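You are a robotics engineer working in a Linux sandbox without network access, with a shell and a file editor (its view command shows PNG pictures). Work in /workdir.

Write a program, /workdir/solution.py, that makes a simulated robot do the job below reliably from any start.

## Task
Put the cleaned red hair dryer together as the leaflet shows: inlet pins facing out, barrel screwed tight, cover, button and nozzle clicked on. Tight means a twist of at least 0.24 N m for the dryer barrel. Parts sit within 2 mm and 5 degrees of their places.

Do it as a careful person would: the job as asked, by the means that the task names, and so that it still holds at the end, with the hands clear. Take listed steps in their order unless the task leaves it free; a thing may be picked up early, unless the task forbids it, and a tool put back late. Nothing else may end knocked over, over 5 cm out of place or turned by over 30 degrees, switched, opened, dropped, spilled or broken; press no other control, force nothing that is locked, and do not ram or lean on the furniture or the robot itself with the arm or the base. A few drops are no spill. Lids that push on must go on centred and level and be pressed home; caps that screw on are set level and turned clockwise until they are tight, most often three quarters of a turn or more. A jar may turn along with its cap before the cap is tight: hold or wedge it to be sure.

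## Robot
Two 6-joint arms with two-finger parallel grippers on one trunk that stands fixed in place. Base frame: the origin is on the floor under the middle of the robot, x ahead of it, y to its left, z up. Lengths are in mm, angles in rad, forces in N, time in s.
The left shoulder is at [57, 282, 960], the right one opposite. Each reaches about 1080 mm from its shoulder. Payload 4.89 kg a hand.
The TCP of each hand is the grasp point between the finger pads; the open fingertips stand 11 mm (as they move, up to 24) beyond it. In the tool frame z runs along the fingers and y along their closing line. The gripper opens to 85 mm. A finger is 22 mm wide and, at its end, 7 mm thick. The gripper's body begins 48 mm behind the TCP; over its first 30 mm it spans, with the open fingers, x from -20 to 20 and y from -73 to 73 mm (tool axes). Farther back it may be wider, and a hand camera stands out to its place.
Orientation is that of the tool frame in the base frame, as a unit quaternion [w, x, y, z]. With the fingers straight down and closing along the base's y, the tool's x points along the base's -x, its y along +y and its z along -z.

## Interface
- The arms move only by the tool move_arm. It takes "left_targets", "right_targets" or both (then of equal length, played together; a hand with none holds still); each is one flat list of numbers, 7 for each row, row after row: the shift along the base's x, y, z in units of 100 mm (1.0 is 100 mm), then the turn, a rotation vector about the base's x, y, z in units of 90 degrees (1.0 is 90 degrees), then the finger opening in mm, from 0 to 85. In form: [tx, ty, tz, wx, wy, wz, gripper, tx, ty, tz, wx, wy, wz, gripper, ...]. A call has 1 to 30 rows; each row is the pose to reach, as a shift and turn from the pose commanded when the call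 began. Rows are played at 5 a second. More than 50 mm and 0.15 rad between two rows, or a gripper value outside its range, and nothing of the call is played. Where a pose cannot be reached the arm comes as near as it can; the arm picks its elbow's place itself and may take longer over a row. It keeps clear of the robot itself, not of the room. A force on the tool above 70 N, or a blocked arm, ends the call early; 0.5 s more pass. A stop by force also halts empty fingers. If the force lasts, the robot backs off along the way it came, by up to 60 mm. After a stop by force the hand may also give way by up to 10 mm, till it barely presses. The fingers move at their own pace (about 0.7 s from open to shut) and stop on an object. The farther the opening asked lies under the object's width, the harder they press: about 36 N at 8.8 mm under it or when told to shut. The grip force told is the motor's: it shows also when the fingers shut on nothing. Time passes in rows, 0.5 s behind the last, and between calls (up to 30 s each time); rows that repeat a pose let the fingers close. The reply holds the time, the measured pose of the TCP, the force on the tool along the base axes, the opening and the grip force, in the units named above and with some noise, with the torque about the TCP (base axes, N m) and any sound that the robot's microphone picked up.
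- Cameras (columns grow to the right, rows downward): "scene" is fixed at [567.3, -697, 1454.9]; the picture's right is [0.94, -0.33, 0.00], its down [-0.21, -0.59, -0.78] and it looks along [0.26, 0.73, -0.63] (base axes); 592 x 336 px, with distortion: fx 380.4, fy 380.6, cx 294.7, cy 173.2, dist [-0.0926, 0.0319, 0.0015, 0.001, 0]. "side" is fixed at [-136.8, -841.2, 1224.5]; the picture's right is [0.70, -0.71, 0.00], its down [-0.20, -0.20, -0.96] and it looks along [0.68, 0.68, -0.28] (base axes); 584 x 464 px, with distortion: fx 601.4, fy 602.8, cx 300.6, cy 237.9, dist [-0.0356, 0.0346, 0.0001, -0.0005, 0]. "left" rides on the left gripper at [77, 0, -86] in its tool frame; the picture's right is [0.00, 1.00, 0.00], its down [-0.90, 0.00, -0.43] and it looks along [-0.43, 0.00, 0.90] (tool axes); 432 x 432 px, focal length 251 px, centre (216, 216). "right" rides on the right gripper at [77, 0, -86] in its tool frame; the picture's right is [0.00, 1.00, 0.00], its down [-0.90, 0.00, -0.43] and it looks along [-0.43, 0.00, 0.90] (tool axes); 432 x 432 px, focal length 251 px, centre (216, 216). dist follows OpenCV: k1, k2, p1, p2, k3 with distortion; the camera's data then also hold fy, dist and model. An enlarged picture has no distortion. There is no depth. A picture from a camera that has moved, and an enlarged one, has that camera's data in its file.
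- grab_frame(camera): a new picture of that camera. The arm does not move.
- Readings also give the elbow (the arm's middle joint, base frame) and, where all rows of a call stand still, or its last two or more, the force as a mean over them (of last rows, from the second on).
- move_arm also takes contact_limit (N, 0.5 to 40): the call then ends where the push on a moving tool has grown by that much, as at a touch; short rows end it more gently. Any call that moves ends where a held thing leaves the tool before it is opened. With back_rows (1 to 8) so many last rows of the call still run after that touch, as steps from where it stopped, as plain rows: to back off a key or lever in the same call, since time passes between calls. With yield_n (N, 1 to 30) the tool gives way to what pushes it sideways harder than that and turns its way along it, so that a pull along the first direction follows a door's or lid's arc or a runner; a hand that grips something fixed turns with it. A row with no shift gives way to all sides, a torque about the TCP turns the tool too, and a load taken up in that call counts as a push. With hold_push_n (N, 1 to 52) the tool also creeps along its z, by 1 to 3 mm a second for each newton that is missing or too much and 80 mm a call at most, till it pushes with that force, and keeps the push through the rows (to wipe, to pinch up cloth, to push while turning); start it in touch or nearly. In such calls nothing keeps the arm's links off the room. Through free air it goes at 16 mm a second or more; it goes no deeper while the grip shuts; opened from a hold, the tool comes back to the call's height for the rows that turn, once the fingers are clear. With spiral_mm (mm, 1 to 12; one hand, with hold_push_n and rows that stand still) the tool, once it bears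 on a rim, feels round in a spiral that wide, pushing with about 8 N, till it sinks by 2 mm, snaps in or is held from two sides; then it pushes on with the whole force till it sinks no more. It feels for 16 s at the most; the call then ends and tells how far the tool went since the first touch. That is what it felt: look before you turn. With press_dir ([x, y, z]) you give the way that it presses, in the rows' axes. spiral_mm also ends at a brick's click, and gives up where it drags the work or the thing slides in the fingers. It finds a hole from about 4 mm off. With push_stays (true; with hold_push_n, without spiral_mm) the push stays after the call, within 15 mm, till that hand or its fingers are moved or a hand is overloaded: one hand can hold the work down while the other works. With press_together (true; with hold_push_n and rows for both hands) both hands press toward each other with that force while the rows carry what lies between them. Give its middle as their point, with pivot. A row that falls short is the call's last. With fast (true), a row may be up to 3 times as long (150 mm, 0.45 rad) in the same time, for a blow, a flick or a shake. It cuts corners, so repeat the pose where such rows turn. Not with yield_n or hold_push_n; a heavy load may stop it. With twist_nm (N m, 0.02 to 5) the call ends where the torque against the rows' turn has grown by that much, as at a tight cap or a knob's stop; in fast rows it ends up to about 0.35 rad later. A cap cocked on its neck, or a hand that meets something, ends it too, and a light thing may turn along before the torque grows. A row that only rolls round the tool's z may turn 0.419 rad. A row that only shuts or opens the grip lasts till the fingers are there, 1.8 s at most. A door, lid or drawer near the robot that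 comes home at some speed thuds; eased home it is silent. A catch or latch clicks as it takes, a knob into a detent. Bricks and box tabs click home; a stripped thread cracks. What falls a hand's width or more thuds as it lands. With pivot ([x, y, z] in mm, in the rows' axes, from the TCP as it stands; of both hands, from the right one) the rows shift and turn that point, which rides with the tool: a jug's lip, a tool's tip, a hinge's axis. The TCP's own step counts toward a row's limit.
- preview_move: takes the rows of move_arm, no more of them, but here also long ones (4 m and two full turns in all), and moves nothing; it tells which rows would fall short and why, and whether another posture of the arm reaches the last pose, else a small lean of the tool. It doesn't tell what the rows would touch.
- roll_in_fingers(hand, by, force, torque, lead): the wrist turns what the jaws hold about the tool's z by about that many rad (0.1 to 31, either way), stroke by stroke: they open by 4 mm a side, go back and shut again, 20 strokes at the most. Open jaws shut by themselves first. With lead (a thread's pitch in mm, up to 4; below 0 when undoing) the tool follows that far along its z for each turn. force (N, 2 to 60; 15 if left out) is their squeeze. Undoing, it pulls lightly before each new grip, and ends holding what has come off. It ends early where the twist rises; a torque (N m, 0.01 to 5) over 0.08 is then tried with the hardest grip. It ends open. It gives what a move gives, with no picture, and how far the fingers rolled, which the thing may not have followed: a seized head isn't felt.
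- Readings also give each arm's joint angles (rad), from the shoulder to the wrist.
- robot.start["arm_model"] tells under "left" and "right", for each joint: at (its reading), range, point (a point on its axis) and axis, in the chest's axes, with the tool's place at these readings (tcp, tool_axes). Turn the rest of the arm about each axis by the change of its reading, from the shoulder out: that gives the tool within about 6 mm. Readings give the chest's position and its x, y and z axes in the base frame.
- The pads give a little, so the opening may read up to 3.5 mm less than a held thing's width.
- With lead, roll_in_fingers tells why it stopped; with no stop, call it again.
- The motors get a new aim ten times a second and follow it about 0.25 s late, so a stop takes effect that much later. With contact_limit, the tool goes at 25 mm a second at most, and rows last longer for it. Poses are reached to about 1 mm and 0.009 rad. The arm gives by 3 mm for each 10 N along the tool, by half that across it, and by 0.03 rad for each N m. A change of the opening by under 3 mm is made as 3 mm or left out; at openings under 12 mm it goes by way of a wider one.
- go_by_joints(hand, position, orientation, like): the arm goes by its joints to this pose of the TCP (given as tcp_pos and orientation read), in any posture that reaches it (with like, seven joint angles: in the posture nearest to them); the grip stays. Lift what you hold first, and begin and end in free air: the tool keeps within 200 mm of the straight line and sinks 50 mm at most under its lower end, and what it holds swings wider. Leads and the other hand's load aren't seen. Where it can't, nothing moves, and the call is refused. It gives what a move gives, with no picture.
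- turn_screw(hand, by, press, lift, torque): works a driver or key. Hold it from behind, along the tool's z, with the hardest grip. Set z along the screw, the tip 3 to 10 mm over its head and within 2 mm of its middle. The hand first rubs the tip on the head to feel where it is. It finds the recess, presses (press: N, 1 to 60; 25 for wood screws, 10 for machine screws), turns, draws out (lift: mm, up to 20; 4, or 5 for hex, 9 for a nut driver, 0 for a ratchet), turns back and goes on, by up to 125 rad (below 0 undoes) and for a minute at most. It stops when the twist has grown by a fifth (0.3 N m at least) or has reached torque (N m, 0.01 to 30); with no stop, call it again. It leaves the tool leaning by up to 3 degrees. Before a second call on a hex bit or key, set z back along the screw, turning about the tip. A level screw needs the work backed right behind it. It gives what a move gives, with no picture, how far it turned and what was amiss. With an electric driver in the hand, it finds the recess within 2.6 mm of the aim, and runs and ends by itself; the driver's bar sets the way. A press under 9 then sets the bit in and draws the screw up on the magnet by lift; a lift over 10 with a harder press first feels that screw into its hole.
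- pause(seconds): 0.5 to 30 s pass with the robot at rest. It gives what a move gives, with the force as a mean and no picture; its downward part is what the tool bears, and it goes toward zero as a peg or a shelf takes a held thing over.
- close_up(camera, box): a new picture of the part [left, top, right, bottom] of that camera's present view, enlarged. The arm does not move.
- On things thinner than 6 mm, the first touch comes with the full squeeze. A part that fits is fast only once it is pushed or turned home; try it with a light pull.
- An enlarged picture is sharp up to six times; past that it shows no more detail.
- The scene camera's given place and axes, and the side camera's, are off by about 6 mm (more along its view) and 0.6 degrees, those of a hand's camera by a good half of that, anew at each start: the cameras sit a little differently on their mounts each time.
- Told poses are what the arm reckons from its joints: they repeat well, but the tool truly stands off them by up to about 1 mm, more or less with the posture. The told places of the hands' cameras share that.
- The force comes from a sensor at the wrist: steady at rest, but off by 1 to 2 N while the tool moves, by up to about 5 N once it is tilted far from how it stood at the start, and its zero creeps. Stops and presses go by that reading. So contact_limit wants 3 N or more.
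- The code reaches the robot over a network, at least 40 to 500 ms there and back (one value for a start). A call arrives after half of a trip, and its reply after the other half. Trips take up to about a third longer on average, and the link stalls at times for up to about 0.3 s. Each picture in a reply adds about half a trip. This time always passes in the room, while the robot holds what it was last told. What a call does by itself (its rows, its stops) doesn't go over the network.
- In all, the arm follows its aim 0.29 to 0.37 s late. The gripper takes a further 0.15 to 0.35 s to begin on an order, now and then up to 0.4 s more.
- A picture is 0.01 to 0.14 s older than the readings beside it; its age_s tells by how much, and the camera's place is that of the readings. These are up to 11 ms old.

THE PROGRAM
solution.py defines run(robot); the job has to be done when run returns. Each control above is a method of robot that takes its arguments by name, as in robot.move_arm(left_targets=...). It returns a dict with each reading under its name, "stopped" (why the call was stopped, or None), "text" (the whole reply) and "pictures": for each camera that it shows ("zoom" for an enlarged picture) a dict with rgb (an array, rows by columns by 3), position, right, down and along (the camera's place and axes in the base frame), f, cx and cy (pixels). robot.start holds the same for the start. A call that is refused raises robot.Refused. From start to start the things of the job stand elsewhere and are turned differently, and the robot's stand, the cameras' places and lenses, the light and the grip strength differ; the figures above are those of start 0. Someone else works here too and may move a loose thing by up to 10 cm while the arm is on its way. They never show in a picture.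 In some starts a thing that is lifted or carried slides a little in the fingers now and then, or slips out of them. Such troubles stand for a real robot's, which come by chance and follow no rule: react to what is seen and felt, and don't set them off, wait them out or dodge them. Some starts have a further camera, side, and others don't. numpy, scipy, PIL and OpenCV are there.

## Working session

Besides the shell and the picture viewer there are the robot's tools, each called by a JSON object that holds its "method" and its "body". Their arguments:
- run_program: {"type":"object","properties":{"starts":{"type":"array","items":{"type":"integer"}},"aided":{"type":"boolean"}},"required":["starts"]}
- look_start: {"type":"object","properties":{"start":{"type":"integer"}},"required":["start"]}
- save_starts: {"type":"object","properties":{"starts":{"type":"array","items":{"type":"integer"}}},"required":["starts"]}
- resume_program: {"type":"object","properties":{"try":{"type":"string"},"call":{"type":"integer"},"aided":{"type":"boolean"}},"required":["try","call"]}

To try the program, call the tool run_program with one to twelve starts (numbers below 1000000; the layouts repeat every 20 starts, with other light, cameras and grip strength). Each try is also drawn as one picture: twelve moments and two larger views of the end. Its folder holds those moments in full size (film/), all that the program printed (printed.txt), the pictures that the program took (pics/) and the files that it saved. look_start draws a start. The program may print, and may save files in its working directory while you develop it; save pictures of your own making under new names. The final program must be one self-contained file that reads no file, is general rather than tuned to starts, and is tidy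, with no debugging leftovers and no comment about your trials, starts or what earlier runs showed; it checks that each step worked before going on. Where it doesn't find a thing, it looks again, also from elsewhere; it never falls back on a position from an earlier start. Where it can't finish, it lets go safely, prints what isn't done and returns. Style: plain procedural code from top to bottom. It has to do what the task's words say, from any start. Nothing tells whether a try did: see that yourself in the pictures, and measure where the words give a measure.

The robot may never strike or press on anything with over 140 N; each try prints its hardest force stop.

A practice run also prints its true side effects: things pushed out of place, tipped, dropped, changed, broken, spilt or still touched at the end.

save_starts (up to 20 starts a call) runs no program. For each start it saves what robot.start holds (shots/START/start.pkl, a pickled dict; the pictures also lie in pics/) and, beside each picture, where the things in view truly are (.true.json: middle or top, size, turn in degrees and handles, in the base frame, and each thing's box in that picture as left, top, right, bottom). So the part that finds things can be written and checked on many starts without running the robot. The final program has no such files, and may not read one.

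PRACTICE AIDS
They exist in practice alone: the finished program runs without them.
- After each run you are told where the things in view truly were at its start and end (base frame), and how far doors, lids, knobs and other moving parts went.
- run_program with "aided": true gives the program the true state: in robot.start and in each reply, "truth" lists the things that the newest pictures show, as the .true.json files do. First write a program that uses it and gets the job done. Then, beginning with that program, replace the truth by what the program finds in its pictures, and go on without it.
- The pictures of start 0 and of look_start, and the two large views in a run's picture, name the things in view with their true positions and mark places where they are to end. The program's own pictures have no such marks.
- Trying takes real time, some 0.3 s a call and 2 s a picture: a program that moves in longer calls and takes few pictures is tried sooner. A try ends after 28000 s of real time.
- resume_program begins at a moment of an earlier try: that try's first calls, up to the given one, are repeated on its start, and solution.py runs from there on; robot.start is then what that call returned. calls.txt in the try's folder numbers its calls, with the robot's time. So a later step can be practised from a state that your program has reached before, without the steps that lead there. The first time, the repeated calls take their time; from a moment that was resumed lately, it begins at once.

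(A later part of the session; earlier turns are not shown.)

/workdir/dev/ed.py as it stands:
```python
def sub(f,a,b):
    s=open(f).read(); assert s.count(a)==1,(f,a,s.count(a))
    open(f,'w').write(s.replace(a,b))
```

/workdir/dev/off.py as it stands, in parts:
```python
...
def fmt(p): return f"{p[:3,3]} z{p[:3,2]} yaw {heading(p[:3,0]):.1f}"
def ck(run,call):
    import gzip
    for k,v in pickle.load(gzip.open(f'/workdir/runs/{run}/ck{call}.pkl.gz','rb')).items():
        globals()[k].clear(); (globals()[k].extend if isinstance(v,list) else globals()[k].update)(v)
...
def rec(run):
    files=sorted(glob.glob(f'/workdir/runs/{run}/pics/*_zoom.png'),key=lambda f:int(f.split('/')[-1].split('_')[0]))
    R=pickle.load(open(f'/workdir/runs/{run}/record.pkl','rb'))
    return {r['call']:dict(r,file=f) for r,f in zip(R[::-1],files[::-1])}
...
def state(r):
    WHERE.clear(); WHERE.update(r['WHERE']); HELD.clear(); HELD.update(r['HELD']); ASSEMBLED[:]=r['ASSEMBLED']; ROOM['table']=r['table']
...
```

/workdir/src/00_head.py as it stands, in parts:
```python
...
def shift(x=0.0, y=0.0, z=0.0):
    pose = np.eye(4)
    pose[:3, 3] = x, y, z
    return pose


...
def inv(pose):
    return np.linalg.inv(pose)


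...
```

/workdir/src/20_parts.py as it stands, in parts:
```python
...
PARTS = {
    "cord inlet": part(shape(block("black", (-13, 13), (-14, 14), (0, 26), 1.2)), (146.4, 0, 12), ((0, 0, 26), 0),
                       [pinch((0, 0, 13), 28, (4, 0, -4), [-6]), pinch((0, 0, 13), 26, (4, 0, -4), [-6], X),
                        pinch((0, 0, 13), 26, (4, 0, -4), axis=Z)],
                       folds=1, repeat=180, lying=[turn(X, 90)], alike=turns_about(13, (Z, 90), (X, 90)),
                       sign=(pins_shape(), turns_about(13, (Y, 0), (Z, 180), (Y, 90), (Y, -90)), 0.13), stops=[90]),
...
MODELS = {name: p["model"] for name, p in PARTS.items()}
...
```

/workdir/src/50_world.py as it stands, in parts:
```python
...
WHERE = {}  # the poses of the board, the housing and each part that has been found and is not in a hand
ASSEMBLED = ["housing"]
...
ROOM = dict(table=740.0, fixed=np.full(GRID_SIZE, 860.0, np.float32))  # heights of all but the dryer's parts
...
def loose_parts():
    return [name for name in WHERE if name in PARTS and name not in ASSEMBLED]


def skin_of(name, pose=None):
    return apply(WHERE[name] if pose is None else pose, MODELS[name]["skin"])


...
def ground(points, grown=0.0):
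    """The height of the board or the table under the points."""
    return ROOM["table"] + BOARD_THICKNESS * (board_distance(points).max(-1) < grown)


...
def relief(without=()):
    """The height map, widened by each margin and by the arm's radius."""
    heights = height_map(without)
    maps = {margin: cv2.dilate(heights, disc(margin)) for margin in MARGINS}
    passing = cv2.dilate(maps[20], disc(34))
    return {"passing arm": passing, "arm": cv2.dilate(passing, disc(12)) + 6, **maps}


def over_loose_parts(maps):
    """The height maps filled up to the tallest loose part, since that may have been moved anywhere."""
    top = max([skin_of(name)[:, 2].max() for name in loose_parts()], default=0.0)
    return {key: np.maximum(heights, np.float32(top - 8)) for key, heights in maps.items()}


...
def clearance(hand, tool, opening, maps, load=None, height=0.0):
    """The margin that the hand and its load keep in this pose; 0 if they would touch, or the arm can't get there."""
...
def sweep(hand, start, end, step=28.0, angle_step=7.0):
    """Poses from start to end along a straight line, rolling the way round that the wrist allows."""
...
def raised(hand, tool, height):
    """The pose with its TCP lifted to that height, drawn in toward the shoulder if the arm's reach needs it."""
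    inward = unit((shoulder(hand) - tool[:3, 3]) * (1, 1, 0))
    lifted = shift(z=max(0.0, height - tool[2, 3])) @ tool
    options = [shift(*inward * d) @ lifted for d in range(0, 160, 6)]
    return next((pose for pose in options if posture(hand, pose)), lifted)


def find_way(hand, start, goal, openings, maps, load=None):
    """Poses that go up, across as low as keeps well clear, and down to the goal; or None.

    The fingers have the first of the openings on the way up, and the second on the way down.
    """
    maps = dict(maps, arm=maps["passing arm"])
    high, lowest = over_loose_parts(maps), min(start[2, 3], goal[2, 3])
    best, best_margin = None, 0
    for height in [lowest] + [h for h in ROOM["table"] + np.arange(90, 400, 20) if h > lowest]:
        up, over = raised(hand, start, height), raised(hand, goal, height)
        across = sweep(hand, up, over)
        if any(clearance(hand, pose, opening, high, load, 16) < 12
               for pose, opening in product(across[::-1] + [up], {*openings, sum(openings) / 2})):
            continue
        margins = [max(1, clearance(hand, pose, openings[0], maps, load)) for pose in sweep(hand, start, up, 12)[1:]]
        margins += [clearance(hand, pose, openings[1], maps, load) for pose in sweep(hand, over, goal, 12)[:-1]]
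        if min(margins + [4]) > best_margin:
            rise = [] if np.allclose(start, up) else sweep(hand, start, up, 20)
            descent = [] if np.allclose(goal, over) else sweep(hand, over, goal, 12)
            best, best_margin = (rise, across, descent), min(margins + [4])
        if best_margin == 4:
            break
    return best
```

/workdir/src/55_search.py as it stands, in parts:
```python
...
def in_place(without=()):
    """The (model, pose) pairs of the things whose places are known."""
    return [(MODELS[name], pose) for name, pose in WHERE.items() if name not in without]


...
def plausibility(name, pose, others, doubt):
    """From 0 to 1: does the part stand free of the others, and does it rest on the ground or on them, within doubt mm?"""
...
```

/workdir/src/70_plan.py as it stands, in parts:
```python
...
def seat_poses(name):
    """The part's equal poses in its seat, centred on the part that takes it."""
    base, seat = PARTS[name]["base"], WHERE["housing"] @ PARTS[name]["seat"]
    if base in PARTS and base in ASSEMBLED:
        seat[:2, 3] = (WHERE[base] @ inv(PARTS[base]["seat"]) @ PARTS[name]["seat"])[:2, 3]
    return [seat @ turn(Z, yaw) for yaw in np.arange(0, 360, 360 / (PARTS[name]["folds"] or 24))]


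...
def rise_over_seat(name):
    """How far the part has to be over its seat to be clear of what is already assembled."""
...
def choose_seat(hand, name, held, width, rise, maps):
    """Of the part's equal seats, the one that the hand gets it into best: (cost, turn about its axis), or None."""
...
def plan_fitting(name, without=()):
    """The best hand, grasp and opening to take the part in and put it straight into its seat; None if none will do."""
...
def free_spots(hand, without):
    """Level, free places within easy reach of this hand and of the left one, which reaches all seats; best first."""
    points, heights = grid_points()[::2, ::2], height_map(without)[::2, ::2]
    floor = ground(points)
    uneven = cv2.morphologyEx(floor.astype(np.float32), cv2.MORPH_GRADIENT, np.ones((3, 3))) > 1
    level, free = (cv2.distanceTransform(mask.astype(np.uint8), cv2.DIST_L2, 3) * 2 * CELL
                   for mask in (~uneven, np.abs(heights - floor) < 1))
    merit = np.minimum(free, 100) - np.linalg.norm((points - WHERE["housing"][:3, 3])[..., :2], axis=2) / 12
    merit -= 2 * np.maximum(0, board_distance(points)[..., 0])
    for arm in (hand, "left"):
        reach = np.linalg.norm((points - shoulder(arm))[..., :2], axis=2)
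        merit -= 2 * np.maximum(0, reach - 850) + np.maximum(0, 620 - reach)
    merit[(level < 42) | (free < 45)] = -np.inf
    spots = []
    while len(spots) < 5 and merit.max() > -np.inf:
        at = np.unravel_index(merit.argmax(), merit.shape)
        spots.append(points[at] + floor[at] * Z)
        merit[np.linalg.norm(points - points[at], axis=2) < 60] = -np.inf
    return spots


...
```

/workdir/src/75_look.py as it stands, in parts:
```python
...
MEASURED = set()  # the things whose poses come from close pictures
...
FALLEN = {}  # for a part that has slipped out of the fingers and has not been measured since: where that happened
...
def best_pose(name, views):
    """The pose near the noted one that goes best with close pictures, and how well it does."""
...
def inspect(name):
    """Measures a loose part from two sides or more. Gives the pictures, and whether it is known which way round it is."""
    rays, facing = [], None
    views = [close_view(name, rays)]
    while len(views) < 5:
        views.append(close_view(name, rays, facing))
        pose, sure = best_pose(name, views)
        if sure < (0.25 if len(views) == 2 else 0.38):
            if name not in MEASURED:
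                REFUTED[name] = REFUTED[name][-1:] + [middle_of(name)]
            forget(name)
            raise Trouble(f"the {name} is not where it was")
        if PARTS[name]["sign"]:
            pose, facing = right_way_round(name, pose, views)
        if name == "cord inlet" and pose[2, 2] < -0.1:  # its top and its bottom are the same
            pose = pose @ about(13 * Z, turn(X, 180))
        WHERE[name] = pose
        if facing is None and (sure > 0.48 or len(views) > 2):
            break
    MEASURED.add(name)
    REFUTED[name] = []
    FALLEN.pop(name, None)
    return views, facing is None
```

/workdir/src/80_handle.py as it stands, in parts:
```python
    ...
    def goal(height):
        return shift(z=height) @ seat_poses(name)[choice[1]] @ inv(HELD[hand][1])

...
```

```bash
cd /workdir
cp -r src /tmp/src_030
cat > /tmp/e1.py <<'E'
exec(open('dev/ed.py').read())
sub('src/50_world.py','''    The fingers have the first of the openings on the way up, and the second on the way down.
    """
    maps = dict(maps, arm=maps["passing arm"])
    high, lowest = over_loose_parts(maps), min(start[2, 3], goal[2, 3])
    best, best_margin = None, 0
    for height in [lowest] + [h for h in ROOM["table"] + np.arange(90, 400, 20) if h > lowest]:
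        up, over = raised(hand, start, height), raised(hand, goal, height)
        across = sweep(hand, up, over)
        if any(clearance(hand, pose, opening, high, load, 16) < 12
''','''    The fingers have the first of the openings on the way up, and the second on the way down. An empty hand stays
    over all loose parts; a load is carried low, where a fall does little harm.
    """
    maps = dict(maps, arm=maps["passing arm"])
    high, lowest = maps if load else over_loose_parts(maps), min(start[2, 3], goal[2, 3])
    best, best_margin = None, 0
    for height in [lowest] + [h for h in ROOM["table"] + np.arange(50, 400, 12 if load else 20) if h > lowest]:
        up, over = raised(hand, start, height), raised(hand, goal, height)
        across = sweep(hand, up, over, 18 if load else 28)
        if any(clearance(hand, pose, opening, high, load, 16) < 12
''')
sub('src/75_look.py','''        pose, sure = best_pose(name, views)
        if sure <''','''        pose, sure = best_pose(name, views)
        sure *= plausibility(name, pose, in_place(set(WHERE) - (MEASURED - {name, *ASSEMBLED})), np.inf)
        if sure <''')
sub('src/70_plan.py','''    merit[(level < 42) | (free < 45)] = -np.inf
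''','''    for place in FALLEN.values():
        merit -= np.maximum(0, 120 - np.linalg.norm((points - place)[..., :2], axis=2))
    merit[(level < 42) | (free < 45)] = -np.inf
''')
E
python3 /tmp/e1.py; cat dev/mk.sh; cat dev/ed.py
```

```text
#!/bin/bash
cd /workdir; cat "$@" > solution.py; python3 -m py_compile solution.py
def sub(f,a,b):
    s=open(f).read(); assert s.count(a)==1,(f,a,s.count(a))
    open(f,'w').write(s.replace(a,b))
```

```bash
cd /workdir; cat > /tmp/e2.py <<'E'
exec(open('dev/ed.py').read())
sub('src/75_look.py','''        sure *= plausibility(name, pose, in_place(set(WHERE) - (MEASURED - {name, *ASSEMBLED})), np.inf)
        if sure < (0.25 if len(views) == 2 else 0.38):''','''        others = [(MODELS[other], WHERE[other]) for other in loose_parts() if other in MEASURED - {name}]
        if sure < (0.25 if len(views) == 2 else 0.38) or plausibility(name, pose, others, np.inf) < 0.5:''')
E
python3 /tmp/e2.py
cat > /tmp/t20.py <<'E'
exec(open('dev/off.py').read())
R=rec('030_start283'); state(R[1095]); n='cool button'
print(fmt(WHERE[n]), plausibility(n,WHERE[n],[(MODELS['lint filter'],WHERE['lint filter'])],np.inf))
for run in ('027_start264','027_start272'):
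  for c in sorted(int(f.split('ck')[-1].split('.')[0]) for f in glob.glob(f'runs/{run}/ck*')):
    ck(run,c); name=next(n for n in PARTS if n not in ASSEMBLED)
    if name not in WHERE: continue
    plan=plan_fitting(name)
    if not plan: continue
    hand=plan['hand']; tool=WHERE[name]@plan['approach']; held=inv(plan['grasp']['pose']); w=plan['grasp']['width']
    del WHERE[name]; start=raised(hand,tool,tool[2,3]+22); rise=rise_over_seat(name)
    ch=choose_seat(hand,name,held,w,rise,relief(ASSEMBLED)); goal=shift(z=rise+20)@seat_poses(name)[ch[1]]@inv(held)@shift(x=-40)
    t=time.time(); way=find_way(hand,start,goal,(w,w),relief(),(name,held))
    if not way: print(name,'no way'); continue
    P=sum(way,[]); h=[(lambda S:(S[:,2]-ground(S)).min())(skin_of(name,p@held)) for p in P]
    print(f'{name:13s}',round(time.time()-t,1),[len(x) for x in way],np.round(h[:22:2]).astype(int))
E
python3 /tmp/t20.py; SRC=/tmp/src_030 python3 /tmp/t20.py | head -14
```

```text
[748.86 196.01 768.7 ] z[-0.02  0.23 -0.97] yaw -132.9 0.52
cord inlet    0.2 [4, 14, 4] [39 73 91 91 91 91 91 91 91 81 60]
cord inlet    0.2 [2, 19, 0] [39 55 56 57 46 46 47 48 49 49 50]
fan switch    0.1 [3, 8, 1] [37 67 67 55 55 55]
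heat switch   0.1 [3, 15, 3] [41 79 79 79 79 79 79 79 79 69 50]
handle cover  0.2 [4, 12, 2] [40 76 95 95 84 84 84 84 77]
cool button   0.1 [3, 12, 0] [39 70 72 62 63 65 67 69]
lint filter   0.1 [4, 9, 1] [39 73 79 79 79 79 79]
fan wheel     0.1 [4, 10, 0] [38 69 85 75 76 77 78]
dryer motor   0.1 [3, 6, 0] [39 71 73 76 78]
heater coil   0.1 [0, 10, 0] [ 32  49  67  84 101]
heat sleeve   0.1 [5, 7, 0] [ 39  71 104 116 128 141]
dryer barrel  0.2 [6, 7, 0] [ 41  78 115 136 141 146 151]
front grille  0.2 [8, 14, 0] [ 41  78 116 153 173 162 164 165 167 168 170]
dryer nozzle  0.2 [7, 22, 0] [ 41  78 114 150 154 158 151 155 159 164 168]
cord inlet    0.1 [2, 31, 0] [33 44 45 46 35 37 38 39 40 41 43]
fan switch    0.1 [2, 12, 0] [39 56 57 46 48 49 50]
heat switch   0.1 [3, 20, 2] [42 79 79 79 79 67 67 67 67 67 67]
handle cover  0.8 [8, 17, 9] [ 41  78 115 152 169 166 163 163 164 165 166]
cool button no way
cool button   0.1 [3, 12, 0] [39 70 72 62 64 66 68 69]
lint filter   0.1 [3, 9, 1] [42 79 79 79 79 79 79]
hair guard    0.2 [4, 14, 2] [39 75 93 93 94 94 94 94 94 86]
fan wheel     0.1 [3, 15, 2] [46 85 85 85 85 85 85 85 85 76]
dryer motor   0.1 [2, 10, 0] [34 50 56 63 69 75]
heater coil   0.1 [1, 9, 0] [ 39  55  70  86 102]
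heat sleeve   0.2 [7, 10, 0] [ 41  78 115 152 141 142 144 145 147]
dryer barrel  0.2 [7, 10, 0] [ 42  81 119 157 146 147 149 150 151]
front grille  0.2 [8, 10, 0] [ 41  79 116 153 173 163 165 167 170]
dryer nozzle  0.2 [6, 15, 0] [ 42  80 119 142 150 146 153 161 169 177 185]
[748.86 196.01 768.7 ] z[-0.02  0.23 -0.97] yaw -132.9 0.52
cord inlet    0.1 [5, 13, 6] [ 41  78 114 115 115 115 115 115 115 104  82]
cord inlet    0.1 [6, 19, 6] [ 40  75 110 127 127 127 115 115 115 115 115]
fan switch    0.1 [6, 6, 6] [ 40  75 110 127 115 115 104  83  61]
heat switch   0.1 [5, 15, 6] [ 40  78 115 115 115 115 115 115 115 115 104]
handle cover  0.1 [6, 8, 4] [ 39  72 106 123 112 112 112 102  80]
cool button   0.1 [5, 8, 4] [ 43  82 122 122 110 110 110  90  69]
lint filter   0.1 [6, 6, 5] [ 41  80 119 127 127 127 117  98  79]
fan wheel     0.1 [6, 6, 4] [ 40  77 114 121 121 121 110  89]
dryer motor   0.1 [5, 5, 4] [ 42  81 119 119 119 109  89]
heater coil   0.1 [5, 6, 1] [ 41  76 111 111 111 111]
heat sleeve   0.1 [5, 5, 0] [ 41  76 112 126 140]
dryer barrel  0.1 [6, 5, 0] [ 41  78 115 137 144 151]
front grille  0.1 [7, 9, 0] [ 41  80 118 156 150 156 162 168]
```

```bash
cd /workdir; sed -i 's/plausibility(name, pose, others, np.inf) < 0.5/plausibility(name, pose, others, np.inf) < 0.6/' src/75_look.py; dev/mk.sh src/*.py dev/log.py; df -h /workdir | tail -1; du -sh runs
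```

```text
/dev/vda        252G  6.2G   75G   8% /
4.5G	runs
```

{"method": "run_program", "body": {"starts": [319,305,307,311,304,315,306,314]}}

```text
start 319: the program ran to its end; ended at 1308 s after 554 calls; force stops 0; side effects: none; picture: runs/031_start319/film.png
truly, at the start (base frame, mm): lint filter middle [716.0, 261.0, 755.0], turned 135.0 degrees; hair guard middle [834.0, 343.0, 757.0], turned 36.0 degrees; fan wheel middle [988.0, 404.0, 756.0], turned -88.0 degrees; dryer motor middle [938.0, 286.0, 770.0], turned 26.0 degrees; heater coil middle [913.0, 195.0, 785.0], turned -90.0 degrees; heat sleeve middle [698.0, -28.0, 775.0], turned 94.0 degrees; front grille middle [905.0, -62.0, 762.0], turned -90.0 degrees; heat switch middle [706.0, -92.0, 758.0], turned -23.0 degrees; fan switch middle [999.0, -223.0, 752.0], turned 10.0 degrees; cord inlet middle [748.0, -305.0, 753.0], turned 26.0 degrees; dryer barrel middle [652.0, 57.0, 772.0], turned -179.0 degrees; dryer nozzle middle [682.0, -167.0, 773.0], turned 129.0 degrees; handle cover middle [825.0, -170.0, 761.0], turned -90.0 degrees; cool button middle [804.0, -311.0, 746.0], turned 24.0 degrees; dryer housing middle [790.0, 61.0, 781.0], turned -90.0 degrees; yellow t-shirt middle [853.0, -485.0, 775.0], its own corners (two of the hem, then the upper outer ends) [[773.0, -479.0, 742.0], [852.0, -460.0, 741.0], [870.0, -584.0, 741.0], [793.0, -412.0, 743.0]], the middle of its top edge [946.0, -537.0, 742.0], 18% lying open
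truly, at the end (base frame, mm): lint filter middle [790.0, 124.0, 763.0], turned 135.0 degrees; hair guard middle [790.0, 123.0, 776.0], turned 30.0 degrees; fan wheel middle [790.0, 124.0, 792.0], turned -87.0 degrees; dryer motor middle [789.0, 124.0, 822.0], turned 27.0 degrees; heater coil middle [789.0, 124.0, 845.0], turned -90.0 degrees; heat sleeve middle [789.0, 124.0, 847.0], turned 120.0 degrees; front grille middle [789.0, 124.0, 906.0], turned -65.0 degrees; heat switch middle [790.0, 44.0, 782.0], turned -90.0 degrees; fan switch middle [790.0, 12.0, 782.0], turned -90.0 degrees; cord inlet middle [790.0, -23.0, 777.0], turned -90.0 degrees; dryer barrel middle [790.0, 124.0, 851.0], turned -88.0 degrees; dryer nozzle middle [790.0, 124.0, 923.0], turned 91.0 degrees; handle cover middle [790.0, 22.0, 792.0], turned -90.0 degrees; cool button middle [790.0, 67.0, 800.0], turned 164.0 degrees
The hair dryer is put together.

start 305: the program ran to its end; ended at 1397 s after 579 calls; force stops 0; side effects: none; picture: runs/031_start305/film.png
truly, at the start (base frame, mm): lint filter middle [801.0, 284.0, 759.0], turned 156.0 degrees; hair guard middle [811.0, 437.0, 754.0], turned -99.0 degrees; fan wheel middle [932.0, 440.0, 758.0], turned 101.0 degrees; dryer motor middle [905.0, 280.0, 770.0], turned -90.0 degrees; heater coil middle [856.0, 209.0, 785.0], turned 88.0 degrees; heat sleeve middle [913.0, 122.0, 787.0], turned -90.0 degrees; front grille middle [905.0, -62.0, 762.0], turned -90.0 degrees; heat switch middle [944.0, -125.0, 770.0], turned 117.0 degrees; fan switch middle [910.0, -328.0, 758.0], turned -112.0 degrees; cord inlet middle [893.0, -295.0, 753.0], turned 161.0 degrees; dryer barrel middle [898.0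, 37.0, 784.0], turned -2.0 degrees; dryer nozzle middle [999.0, -200.0, 773.0], turned -103.0 degrees; handle cover middle [666.0, -178.0, 749.0], turned -47.0 degrees; cool button middle [818.0, -308.0, 746.0], turned -49.0 degrees; dryer housing middle [790.0, 61.0, 781.0], turned -90.0 degrees; dryer board middle [845.0, 75.0, 759.0], turned -90.0 degrees
truly, at the end (base frame, mm): lint filter middle [791.0, 124.0, 763.0], turned 157.0 degrees; hair guard middle [790.0, 124.0, 776.0], turned 158.0 degrees; fan wheel middle [790.0, 125.0, 792.0], turned 17.0 degrees; dryer motor middle [790.0, 124.0, 822.0], turned -89.0 degrees; heater coil middle [791.0, 124.0, 845.0], turned 91.0 degrees; heat sleeve middle [790.0, 124.0, 847.0], turned -88.0 degrees; front grille middle [790.0, 125.0, 906.0], turned -56.0 degrees; heat switch middle [791.0, 44.0, 782.0], turned 90.0 degrees; fan switch middle [791.0, 13.0, 782.0], turned 90.0 degrees; cord inlet middle [791.0, -22.0, 777.0], turned -90.0 degrees; dryer barrel middle [790.0, 124.0, 851.0], turned -22.0 degrees; dryer nozzle middle [790.0, 124.0, 923.0], turned -90.0 degrees; handle cover middle [791.0, 22.0, 792.0], turned -90.0 degrees; cool button middle [790.0, 67.0, 800.0], turned 6.0 degrees
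The hair dryer is put together.

start 307: the program ran to its end; ended at 1315 s after 580 calls; force stops 1, the hardest at 70 N; side effects: none; picture: runs/031_start307/film.png
truly, at the start (base frame, mm): lint filter middle [696.0, 181.0, 747.0], turned -76.0 degrees; hair guard middle [801.0, 315.0, 757.0], turned 28.0 degrees; fan wheel middle [897.0, 424.0, 750.0], turned 100.0 degrees; dryer motor middle [929.0, 251.0, 770.0], turned 17.0 degrees; heater coil middle [945.0, 140.0, 785.0], turned -173.0 degrees; heat sleeve middle [913.0, 72.0, 787.0], turned -90.0 degrees; front grille middle [899.0, -103.0, 762.0], turned -36.0 degrees; heat switch middle [705.0, -199.0, 758.0], turned 64.0 degrees; fan switch middle [908.0, -348.0, 758.0], turned -52.0 degrees; cord inlet middle [667.0, -260.0, 753.0], turned 174.0 degrees; dryer barrel middle [907.0, -5.0, 784.0], turned 177.0 degrees; dryer nozzle middle [980.0, -318.0, 779.0], turned 81.0 degrees; handle cover middle [825.0, -220.0, 761.0], turned -90.0 degrees; cool button middle [797.0, -370.0, 747.0], turned -15.0 degrees; dryer housing middle [790.0, 11.0, 781.0], turned -90.0 degrees; dryer board middle [845.0, 25.0, 759.0], turned -90.0 degrees
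truly, at the end (base frame, mm): lint filter middle [791.0, 74.0, 763.0], turned -78.0 degrees; hair guard middle [790.0, 73.0, 776.0], turned 26.0 degrees; fan wheel middle [790.0, 73.0, 792.0], turned 53.0 degrees; dryer motor middle [790.0, 74.0, 822.0], turned 18.0 degrees; heater coil middle [789.0, 74.0, 845.0], turned -120.0 degrees; heat sleeve middle [790.0, 74.0, 847.0], turned -56.0 degrees; front grille middle [790.0, 74.0, 906.0], turned -35.0 degrees; heat switch middle [790.0, -7.0, 782.0], turned 90.0 degrees; fan switch middle [791.0, -38.0, 782.0], turned 90.0 degrees; cord inlet middle [791.0, -73.0, 777.0], turned -89.0 degrees; dryer barrel middle [790.0, 74.0, 851.0], turned 17.0 degrees; dryer nozzle middle [790.0, 74.0, 923.0], turned 90.0 degrees; handle cover middle [790.0, -28.0, 792.0], turned -90.0 degrees; cool button middle [790.0, 17.0, 800.0], turned -50.0 degrees
the handle cover is no longer under the fingers
The hair dryer is put together.

start 311: the program ran to its end; ended at 1272 s after 541 calls; force stops 0; side effects: none; picture: runs/031_start311/film.png
truly, at the start (base frame, mm): lint filter middle [792.0, 270.0, 759.0], turned 136.0 degrees; hair guard middle [811.0, 413.0, 757.0], turned 157.0 degrees; fan wheel middle [979.0, 492.0, 756.0], turned -9.0 degrees; dryer motor middle [905.0, 330.0, 770.0], turned -90.0 degrees; heater coil middle [923.0, 254.0, 785.0], turned 38.0 degrees; heat sleeve middle [920.0, 183.0, 787.0], turned -59.0 degrees; front grille middle [905.0, -12.0, 762.0], turned -90.0 degrees; heat switch middle [667.0, -79.0, 758.0], turned -139.0 degrees; fan switch middle [684.0, -136.0, 758.0], turned 114.0 degrees; cord inlet middle [788.0, -249.0, 754.0], turned -38.0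 degrees; dryer barrel middle [687.0, 224.0, 777.0], turned 21.0 degrees; dryer nozzle middle [984.0, -148.0, 779.0], turned -98.0 degrees; handle cover middle [778.0, -100.0, 761.0], turned 174.0 degrees; cool button middle [877.0, -163.0, 758.0], turned 87.0 degrees
truly, at the end (base frame, mm): lint filter middle [791.0, 174.0, 763.0], turned 109.0 degrees; hair guard middle [790.0, 175.0, 776.0], turned 140.0 degrees; fan wheel middle [791.0, 175.0, 792.0], turned -20.0 degrees; dryer motor middle [790.0, 175.0, 822.0], turned -75.0 degrees; heater coil middle [790.0, 175.0, 845.0], turned -16.0 degrees; heat sleeve middle [791.0, 175.0, 847.0], turned -54.0 degrees; front grille middle [791.0, 175.0, 906.0], turned -75.0 degrees; heat switch middle [790.0, 95.0, 782.0], turned 89.0 degrees; fan switch middle [790.0, 63.0, 782.0], turned 89.0 degrees; cord inlet middle [790.0, 28.0, 777.0], turned -91.0 degrees; dryer barrel middle [791.0, 174.0, 851.0], turned 3.0 degrees; dryer nozzle middle [791.0, 174.0, 923.0], turned -89.0 degrees; handle cover middle [790.0, 72.0, 792.0], turned -91.0 degrees; cool button middle [791.0, 117.0, 800.0], turned 81.0 degrees
The hair dryer is put together.

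start 304: the program ran to its end; ended at 1840 s after 1074 calls; force stops 0; side effects: td button on the floor; picture: runs/031_start304/film.png
truly, at the start (base frame, mm): lint filter middle [692.0, 190.0, 747.0], turned -1.0 degrees; hair guard middle [785.0, 382.0, 757.0], turned 28.0 degrees; fan wheel middle [966.0, 381.0, 761.0], turned 69.0 degrees; dryer motor middle [820.0, 214.0, 770.0], turned -2.0 degrees; heater coil middle [924.0, 234.0, 785.0], turned -74.0 degrees; heat sleeve middle [939.0, 153.0, 787.0], turned -163.0 degrees; front grille middle [937.0, -64.0, 762.0], turned -52.0 degrees; heat switch middle [784.0, -101.0, 770.0], turned -179.0 degrees; fan switch middle [854.0, -322.0, 758.0], turned -3.0 degrees; cord inlet middle [933.0, -248.0, 765.0], turned -14.0 degrees; dryer barrel middle [913.0, 30.0, 803.0], turned -90.0 degrees; dryer nozzle middle [819.0, -164.0, 785.0], turned -170.0 degrees; handle cover middle [662.0, -92.0, 749.0], turned 81.0 degrees; cool button middle [774.0, -314.0, 747.0], turned -146.0 degrees; dryer housing middle [790.0, 61.0, 781.0], turned -90.0 degrees
truly, at the end (base frame, mm): lint filter middle [692.0, 190.0, 747.0], turned -1.0 degrees; hair guard middle [785.0, 382.0, 757.0], turned 28.0 degrees; fan wheel middle [966.0, 381.0, 761.0], turned 69.0 degrees; dryer motor middle [820.0, 214.0, 770.0], turned -2.0 degrees; heater coil middle [924.0, 234.0, 785.0], turned -74.0 degrees; heat sleeve middle [939.0, 153.0, 787.0], turned -163.0 degrees; front grille middle [937.0, -64.0, 762.0], turned -52.0 degrees; heat switch middle [790.0, 45.0, 782.0], turned -90.0 degrees; fan switch middle [790.0, 13.0, 782.0], turned 90.0 degrees; cord inlet middle [791.0, -21.0, 777.0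], turned -90.0 degrees; dryer barrel middle [913.0, 30.0, 803.0], turned -90.0 degrees; dryer nozzle middle [675.0, 57.0, 773.0], turned -139.0 degrees; handle cover middle [790.0, 23.0, 792.0], turned -90.0 degrees; cool button middle [714.0, 83.0, 7.0], turned 104.0 degrees
the left arm was stopped: stopped in row 18 (left hand): the held thing left the tool; the commanded pose is n
the cool button is not where it was
the cool button is not where it was
the cool button is not where it was
the cool button is not where it was
the cool button is not where it was
the cool button is not where it was
the cool button is not where it was
the cool button is not where it was
the cool button is not where it was
the cool button is not where it was
the cool button is not to be seen
Not done: cool button, lint filter, hair guard, fan wheel, dryer motor, heater coil, heat sleeve, dryer barrel

start 315: the program ran to its end; ended at 891 s after 616 calls; force stops 0; side effects: none; picture: runs/031_start315/film.png
truly, at the start (base frame, mm): lint filter middle [774.0, 210.0, 759.0], turned -170.0 degrees; hair guard middle [783.0, 354.0, 757.0], turned -5.0 degrees; fan wheel middle [868.0, 404.0, 750.0], turned -156.0 degrees; dryer motor middle [888.0, 234.0, 770.0], turned -93.0 degrees; heater coil middle [913.0, 145.0, 785.0], turned -90.0 degrees; heat sleeve middle [913.0, 72.0, 787.0], turned -90.0 degrees; front grille middle [905.0, -112.0, 762.0], turned -90.0 degrees; heat switch middle [1001.0, -163.0, 754.0], turned 109.0 degrees; fan switch middle [866.0, -376.0, 758.0], turned -179.0 degrees; cord inlet middle [701.0, -296.0, 753.0], turned -119.0 degrees; dryer barrel middle [886.0, -34.0, 784.0], turned -85.0 degrees; dryer nozzle middle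 [697.0, -228.0, 773.0], turned 72.0 degrees; handle cover middle [991.0, -272.0, 749.0], turned -96.0 degrees; cool button middle [854.0, -228.0, 758.0], turned -15.0 degrees; dryer housing middle [790.0, 11.0, 781.0], turned -90.0 degrees; dryer board middle [845.0, 25.0, 759.0], turned -90.0 degrees
truly, at the end (base frame, mm): lint filter middle [774.0, 210.0, 759.0], turned -170.0 degrees; hair guard middle [783.0, 354.0, 757.0], turned -5.0 degrees; fan wheel middle [868.0, 404.0, 750.0], turned -156.0 degrees; dryer motor middle [888.0, 234.0, 770.0], turned -93.0 degrees; heater coil middle [913.0, 145.0, 785.0], turned -90.0 degrees; heat sleeve middle [913.0, 72.0, 787.0], turned -90.0 degrees; front grille middle [905.0, -112.0, 762.0], turned -90.0 degrees; heat switch middle [790.0, -5.0, 782.0], turned -90.0 degrees; fan switch middle [790.0, -37.0, 782.0], turned -90.0 degrees; cord inlet middle [790.0, -72.0, 777.0], turned -90.0 degrees; dryer barrel middle [889.0, -34.0, 784.0], turned -47.0 degrees; dryer nozzle middle [697.0, -228.0, 773.0], turned 72.0 degrees; handle cover middle [991.0, -272.0, 749.0], turned -96.0 degrees; cool button middle [854.0, -228.0, 758.0], turned -15.0 degrees
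the fingers have no way to take the handle cover
the fingers have no way to take the handle cover
the fingers have no way to take the handle cover
the fingers have no way to take the handle cover
the fingers have no way to take the handle cover
the fingers have no way to take the handle cover
the fingers have no way to take the handle cover
the fingers have no way to take the handle cover
the fingers have no way to take the handle cover
the fingers have no way to take the handle cover
the fingers have no way to take the handle cover
the fingers have no way to take the handle cover
Not done: handle cover, cool button, lint filter, hair guard, fan wheel, dryer motor, heater coil, heat sleeve

start 306: the program ran to its end; ended at 1557 s after 676 calls; force stops 0; side effects: none; picture: runs/031_start306/film.png
truly, at the start (base frame, mm): lint filter middle [743.0, 197.0, 759.0], turned 0.0 degrees; hair guard middle [773.0, 320.0, 757.0], turned -150.0 degrees; fan wheel middle [965.0, 388.0, 758.0], turned -142.0 degrees; dryer motor middle [905.0, 230.0, 770.0], turned -90.0 degrees; heater coil middle [955.0, 133.0, 785.0], turned -170.0 degrees; heat sleeve middle [913.0, 72.0, 787.0], turned -90.0 degrees; front grille middle [905.0, -112.0, 762.0], turned -90.0 degrees; heat switch middle [735.0, -171.0, 770.0], turned -117.0 degrees; fan switch middle [987.0, -308.0, 752.0], turned 128.0 degrees; cord inlet middle [688.0, -307.0, 753.0], turned -9.0 degrees; dryer barrel middle [913.0, -20.0, 803.0], turned -90.0 degrees; dryer nozzle middle [809.0, -371.0, 773.0], turned -120.0 degrees; handle cover middle [825.0, -220.0, 761.0], turned -90.0 degrees; cool button middle [915.0, -240.0, 758.0], turned -72.0 degrees; dryer housing middle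 [790.0, 11.0, 781.0], turned -90.0 degrees; dryer board middle [845.0, 25.0, 759.0], turned -90.0 degrees
truly, at the end (base frame, mm): lint filter middle [791.0, 75.0, 763.0], turned 1.0 degrees; hair guard middle [791.0, 75.0, 776.0], turned -167.0 degrees; fan wheel middle [790.0, 75.0, 792.0], turned 154.0 degrees; dryer motor middle [790.0, 75.0, 822.0], turned -90.0 degrees; heater coil middle [790.0, 75.0, 845.0], turned -120.0 degrees; heat sleeve middle [790.0, 75.0, 847.0], turned -49.0 degrees; front grille middle [790.0, 75.0, 906.0], turned -89.0 degrees; heat switch middle [791.0, -5.0, 782.0], turned -90.0 degrees; fan switch middle [791.0, -36.0, 782.0], turned 90.0 degrees; cord inlet middle [791.0, -71.0, 777.0], turned -90.0 degrees; dryer barrel middle [790.0, 75.0, 851.0], turned 120.0 degrees; dryer nozzle middle [790.0, 75.0, 923.0], turned -90.0 degrees; handle cover middle [790.0, -27.0, 792.0], turned -90.0 degrees; cool button middle [791.0, 18.0, 800.0], turned -59.0 degrees
the left arm was stopped: stopped in row 8 (left hand): the held thing left the tool; the commanded pose is no
the left arm was stopped: stopped in row 1 (left hand): the held thing left the tool; the commanded pose is no
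the right arm was stopped: stopped in row 4 (right hand): the held thing left the tool; the commanded pose is
The hair dryer is put together.

start 314: the program ran to its end; ended at 1120 s after 526 calls; force stops 0; side effects: none; picture: runs/031_start314/film.png
truly, at the start (base frame, mm): lint filter middle [740.0, 308.0, 759.0], turned 35.0 degrees; hair guard middle [784.0, 528.0, 745.0], turned -23.0 degrees; fan wheel middle [934.0, 509.0, 750.0], turned 36.0 degrees; dryer motor middle [928.0, 383.0, 770.0], turned 31.0 degrees; heater coil middle [894.0, 280.0, 785.0], turned 113.0 degrees; heat sleeve middle [927.0, 162.0, 787.0], turned -17.0 degrees; front grille middle [905.0, -12.0, 762.0], turned -90.0 degrees; heat switch middle [872.0, -257.0, 758.0], turned 154.0 degrees; fan switch middle [685.0, -91.0, 758.0], turned 75.0 degrees; cord inlet middle [761.0, -249.0, 753.0], turned 43.0 degrees; dryer barrel middle [688.0, 91.0, 777.0], turned 45.0 degrees; dryer nozzle middle [977.0, -219.0, 779.0], turned 103.0 degrees; handle cover middle [792.0, -43.0, 761.0], turned -162.0 degrees; cool button middle [828.0, -194.0, 758.0], turned -178.0 degrees; dryer housing middle [790.0, 111.0, 781.0], turned -90.0 degrees
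truly, at the end (base frame, mm): lint filter middle [790.0, 175.0, 763.0], turned 33.0 degrees; hair guard middle [790.0, 174.0, 776.0], turned -45.0 degrees; fan wheel middle [790.0, 174.0, 792.0], turned 18.0 degrees; dryer motor middle [790.0, 175.0, 822.0], turned 22.0 degrees; heater coil middle [789.0, 175.0, 845.0], turned 105.0 degrees; heat sleeve middle [789.0, 175.0, 847.0], turned -16.0 degrees; front grille middle [789.0, 175.0, 906.0], turned -68.0 degrees; heat switch middle [791.0, 95.0, 782.0], turned -90.0 degrees; fan switch middle [790.0, 63.0, 782.0], turned 90.0 degrees; cord inlet middle [791.0, 28.0, 777.0], turned -90.0 degrees; dryer barrel middle [790.0, 175.0, 851.0], turned -31.0 degrees; dryer nozzle middle [790.0, 175.0, 923.0], turned 90.0 degrees; handle cover middle [790.0, 73.0, 792.0], turned -90.0 degrees; cool button middle [790.0, 118.0, 800.0], turned -177.0 degrees
the left arm was stopped: stopped in row 5 (left hand): the held thing left the tool; the commanded pose is no
The hair dryer is put together.
```

```bash
cd /workdir; grep -n -B22 -A14 "left the tool" runs/031_start304/log.txt | cut -c1-190; echo; grep -n -B8 -A3 " ! " runs/031_start307/log.txt | grep -B8 -A3 -i "force" | cut -c1-200 | head -40
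```

```text
99-207   448  pose handle cover [661.7 -92.2 739.7] z[0. 0. 1.] y80.9 0.77
100-207   448  take handle cover right w 36 open 50 tool [661.7 -92.2 765.4] z[-0. -0. -1.] y-99.1 rest None cost 0.7
101-210   462   take sees [661.8 -92.  739.6] z[0. 0. 1.] y80.8 0.77
102-212   466   feel 4.0 short -0.2  F [-0.9  0.6  1. ]
103-217   477  held [-1.3 -0.1 28.9] z[ 0.07  0.01 -1.  ] y-179.9 moved [-0.8 -0.1  3.2] 3.5 sure 0.67 w 36.0
104-218   477  measure_base sees [790.1 125.  751.1] z[-0. -0.  1.] y-90.0 0.56
105-220   482  feel 4.0 short 4.5 [102.29   0.2   31.53] F [-0.1 -0.1  1.4]
106-221   484     ! move_arm  heard snap
107-221   484  feel 40 short 12.6 [102.64   0.14  29.63] F [-5.4 -2.5 24.2]
108-226   493   feel 4.0 short 5.1  F [-0.6  0.2  1.3]
109-227   494  touch 0 excess 0.09
110-227   494 == cool button
111-232   504  pose cool button [ 776.8 -319.3  745.8] z[-0.54  0.84 -0.01] y25.7 0.68
112-232   504  sign [-0.54  0.84 -0.01] 0.034
113-235   513  pose cool button [ 776.9 -319.5  745.4] z[-0.54  0.84  0.  ] y34.1 0.68
114-235   513  sign [ 0.54 -0.84 -0.  ] 0.239
115-235   513  sign [-0.54  0.84  0.  ] 0.029
116-235   513  take cool button left w 14 open 28 tool [ 766.6 -300.4  768.3] z[ 0.3  -0.57 -0.77] y126.0 rest 20 cost 8.3
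117-239   533   take sees [ 777.1 -319.5  745.4] z[-0.52  0.85  0.  ] y32.8 0.62
118-241   537   feel 4.0 short -0.8  F [ 0.  -0.9  1.2]
119-243   540  stand down
120-244   540   held [-2.   0.1 31.7] z[ 0.77 -0.01 -0.64] y15.0 moved [-0.6  0.1  0.2] 0.8 sure 0.54 w 12.4
121:245   545     ! move_arm stopped in row 18 (left hand): the held thing left the tool; the commanded pose is now the measured one heard None
122:the left arm was stopped: stopped in row 18 (left hand): the held thing left the tool; the commanded pose is now the measured one
123-245   545 empty left True 4.4
124-246   547    ! move_arm  heard thud, thud
125-247   548 survey 1
126-278   567 search cool button [723.4 191.1 744.9] z[-0.32  0.17  0.93] y-26.4 0.08 
127-278   567 search cool button [724.6  84.5 754.7] z[-0.95  0.01 -0.3 ] y-79.5 0.29 perched
128-278   567 survey 2
129-310   610 search cool button [728.4 204.9 757.3] z[-0.99  0.   -0.11] y-2.8 0.13 
130-310   610 search cool button [728.6  77.1 756. ] z[-0.99  0.03 -0.14] y-87.8 0.34 perched
131-310   610 == cool button
132-315   638  pose dryer nozzle [675.2  57.7 738.8] z[0. 0. 1.] y40.8 0.65
133-320   652  pose cool button [731.5  80.1 757.7] z[-0.99 -0.02  0.16] y-93.0 0.19
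134-the cool button is not where it was
135-320   652 empty left False 85.2
136-322   656 survey 2

112-262   528  feel 12 short 48.1 [ 0.6   0.58 56.54] F [0.1 0.2 0.4]
113:263   543    ! move_arm stopped in row 3 (left hand): it sank and bears again, or is held from two sides; the commanded pose is now th heard None
114-263   543    spiral stopped in row 3 (left hand): it sank and bears again, or is held from two sides; the commanded pose is now the measured one
115-264   545  feel 30 short 7.3 [-1.74 -1.53 18.66] F [-3.   0.7 11.7]
116-269   553   feel 4.0 short 19.2  F [-0.1 -0.2  0.6]
117-272   559   feel 4.0 short 7.4  F [0.4 0.1 2.4]
118-274   562  touch 25 excess 2.41
119-277   567   feel 4.0 short 7.6  F [-0.4  0.2  0.7]
120:278   569     ! move_arm stopped in row 5 (left hand): the force on the tool passed its limit at 70 N (the readings are from after the  heard None
121-280   572   feel 4.0 short 4.9  F [-0.5 -0.2  0.9]
122-282   575  touch 45 excess -0.19
123-282   575 == hair guard
```

```bash
cd /workdir; grep -n -A14 "== handle cover" runs/031_start315/log.txt | head -40 | cut -c1-190; ls runs/031_start315 | grep -E "ck|cover" | head -12
```

```text
86:189   365 == handle cover
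87-194   379  pose handle cover [ 991.2 -272.5  739.8] z[0. 0. 1.] y-96.1 0.68
88-the fingers have no way to take the handle cover
89-194   379 empty right False 85.3
90-196   390 survey 1
91:228   413 == handle cover
92-232   427  pose handle cover [ 990.7 -272.9  740.6] z[-0. -0.  1.] y-96.1 0.68
93-the fingers have no way to take the handle cover
94-232   427 empty right False 85.3
95-234   435 survey 2
96:266   460 == handle cover
97-270   473  pose handle cover [ 991.  -273.1  740.7] z[0. 0. 1.] y-96.0 0.65
98-the fingers have no way to take the handle cover
99-270   473 empty right False 85.3
100-272   481 survey 3
101:304   505 == handle cover
102-308   517  pose handle cover [ 991.2 -273.   740. ] z[0. 0. 1.] y-96.2 0.65
103-the fingers have no way to take the handle cover
104-308   517 empty right False 85.3
105-310   525 survey 4
106:342   548 == handle cover
107-346   562  pose handle cover [ 990.6 -273.3  741.2] z[0. 0. 1.] y-96.1 0.64
108-the fingers have no way to take the handle cover
109-346   562 empty right False 85.3
110-348   569 survey 5
111:380   594 == handle cover
112-384   606  pose handle cover [ 990.9 -272.8  740.3] z[0. 0. 1.] y-96.1 0.66
113-the fingers have no way to take the handle cover
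114-384   606 empty right False 85.3
115-386   614 survey 6
116:418   638 == handle cover
117-422   650  pose handle cover [ 991.  -272.7  740.4] z[ 0. -0.  1.] y-96.1 0.67
118-the fingers have no way to take the handle cover
119-422   650 empty right False 85.3
120-424   658 survey 7
121:456   680 == handle cover
122-460   695  pose handle cover [ 990.7 -272.8  740.5] z[ 0. -0.  1.] y-96.0 0.69
123-the fingers have no way to take the handle cover
124-460   695 empty right False 85.3
125-462   703 survey 8
ck104.pkl.gz
ck128.pkl.gz
ck147.pkl.gz
ck166.pkl.gz
ck189.pkl.gz
ck228.pkl.gz
ck266.pkl.gz
ck304.pkl.gz
ck342.pkl.gz
ck380.pkl.gz
ck418.pkl.gz
ck456.pkl.gz
```

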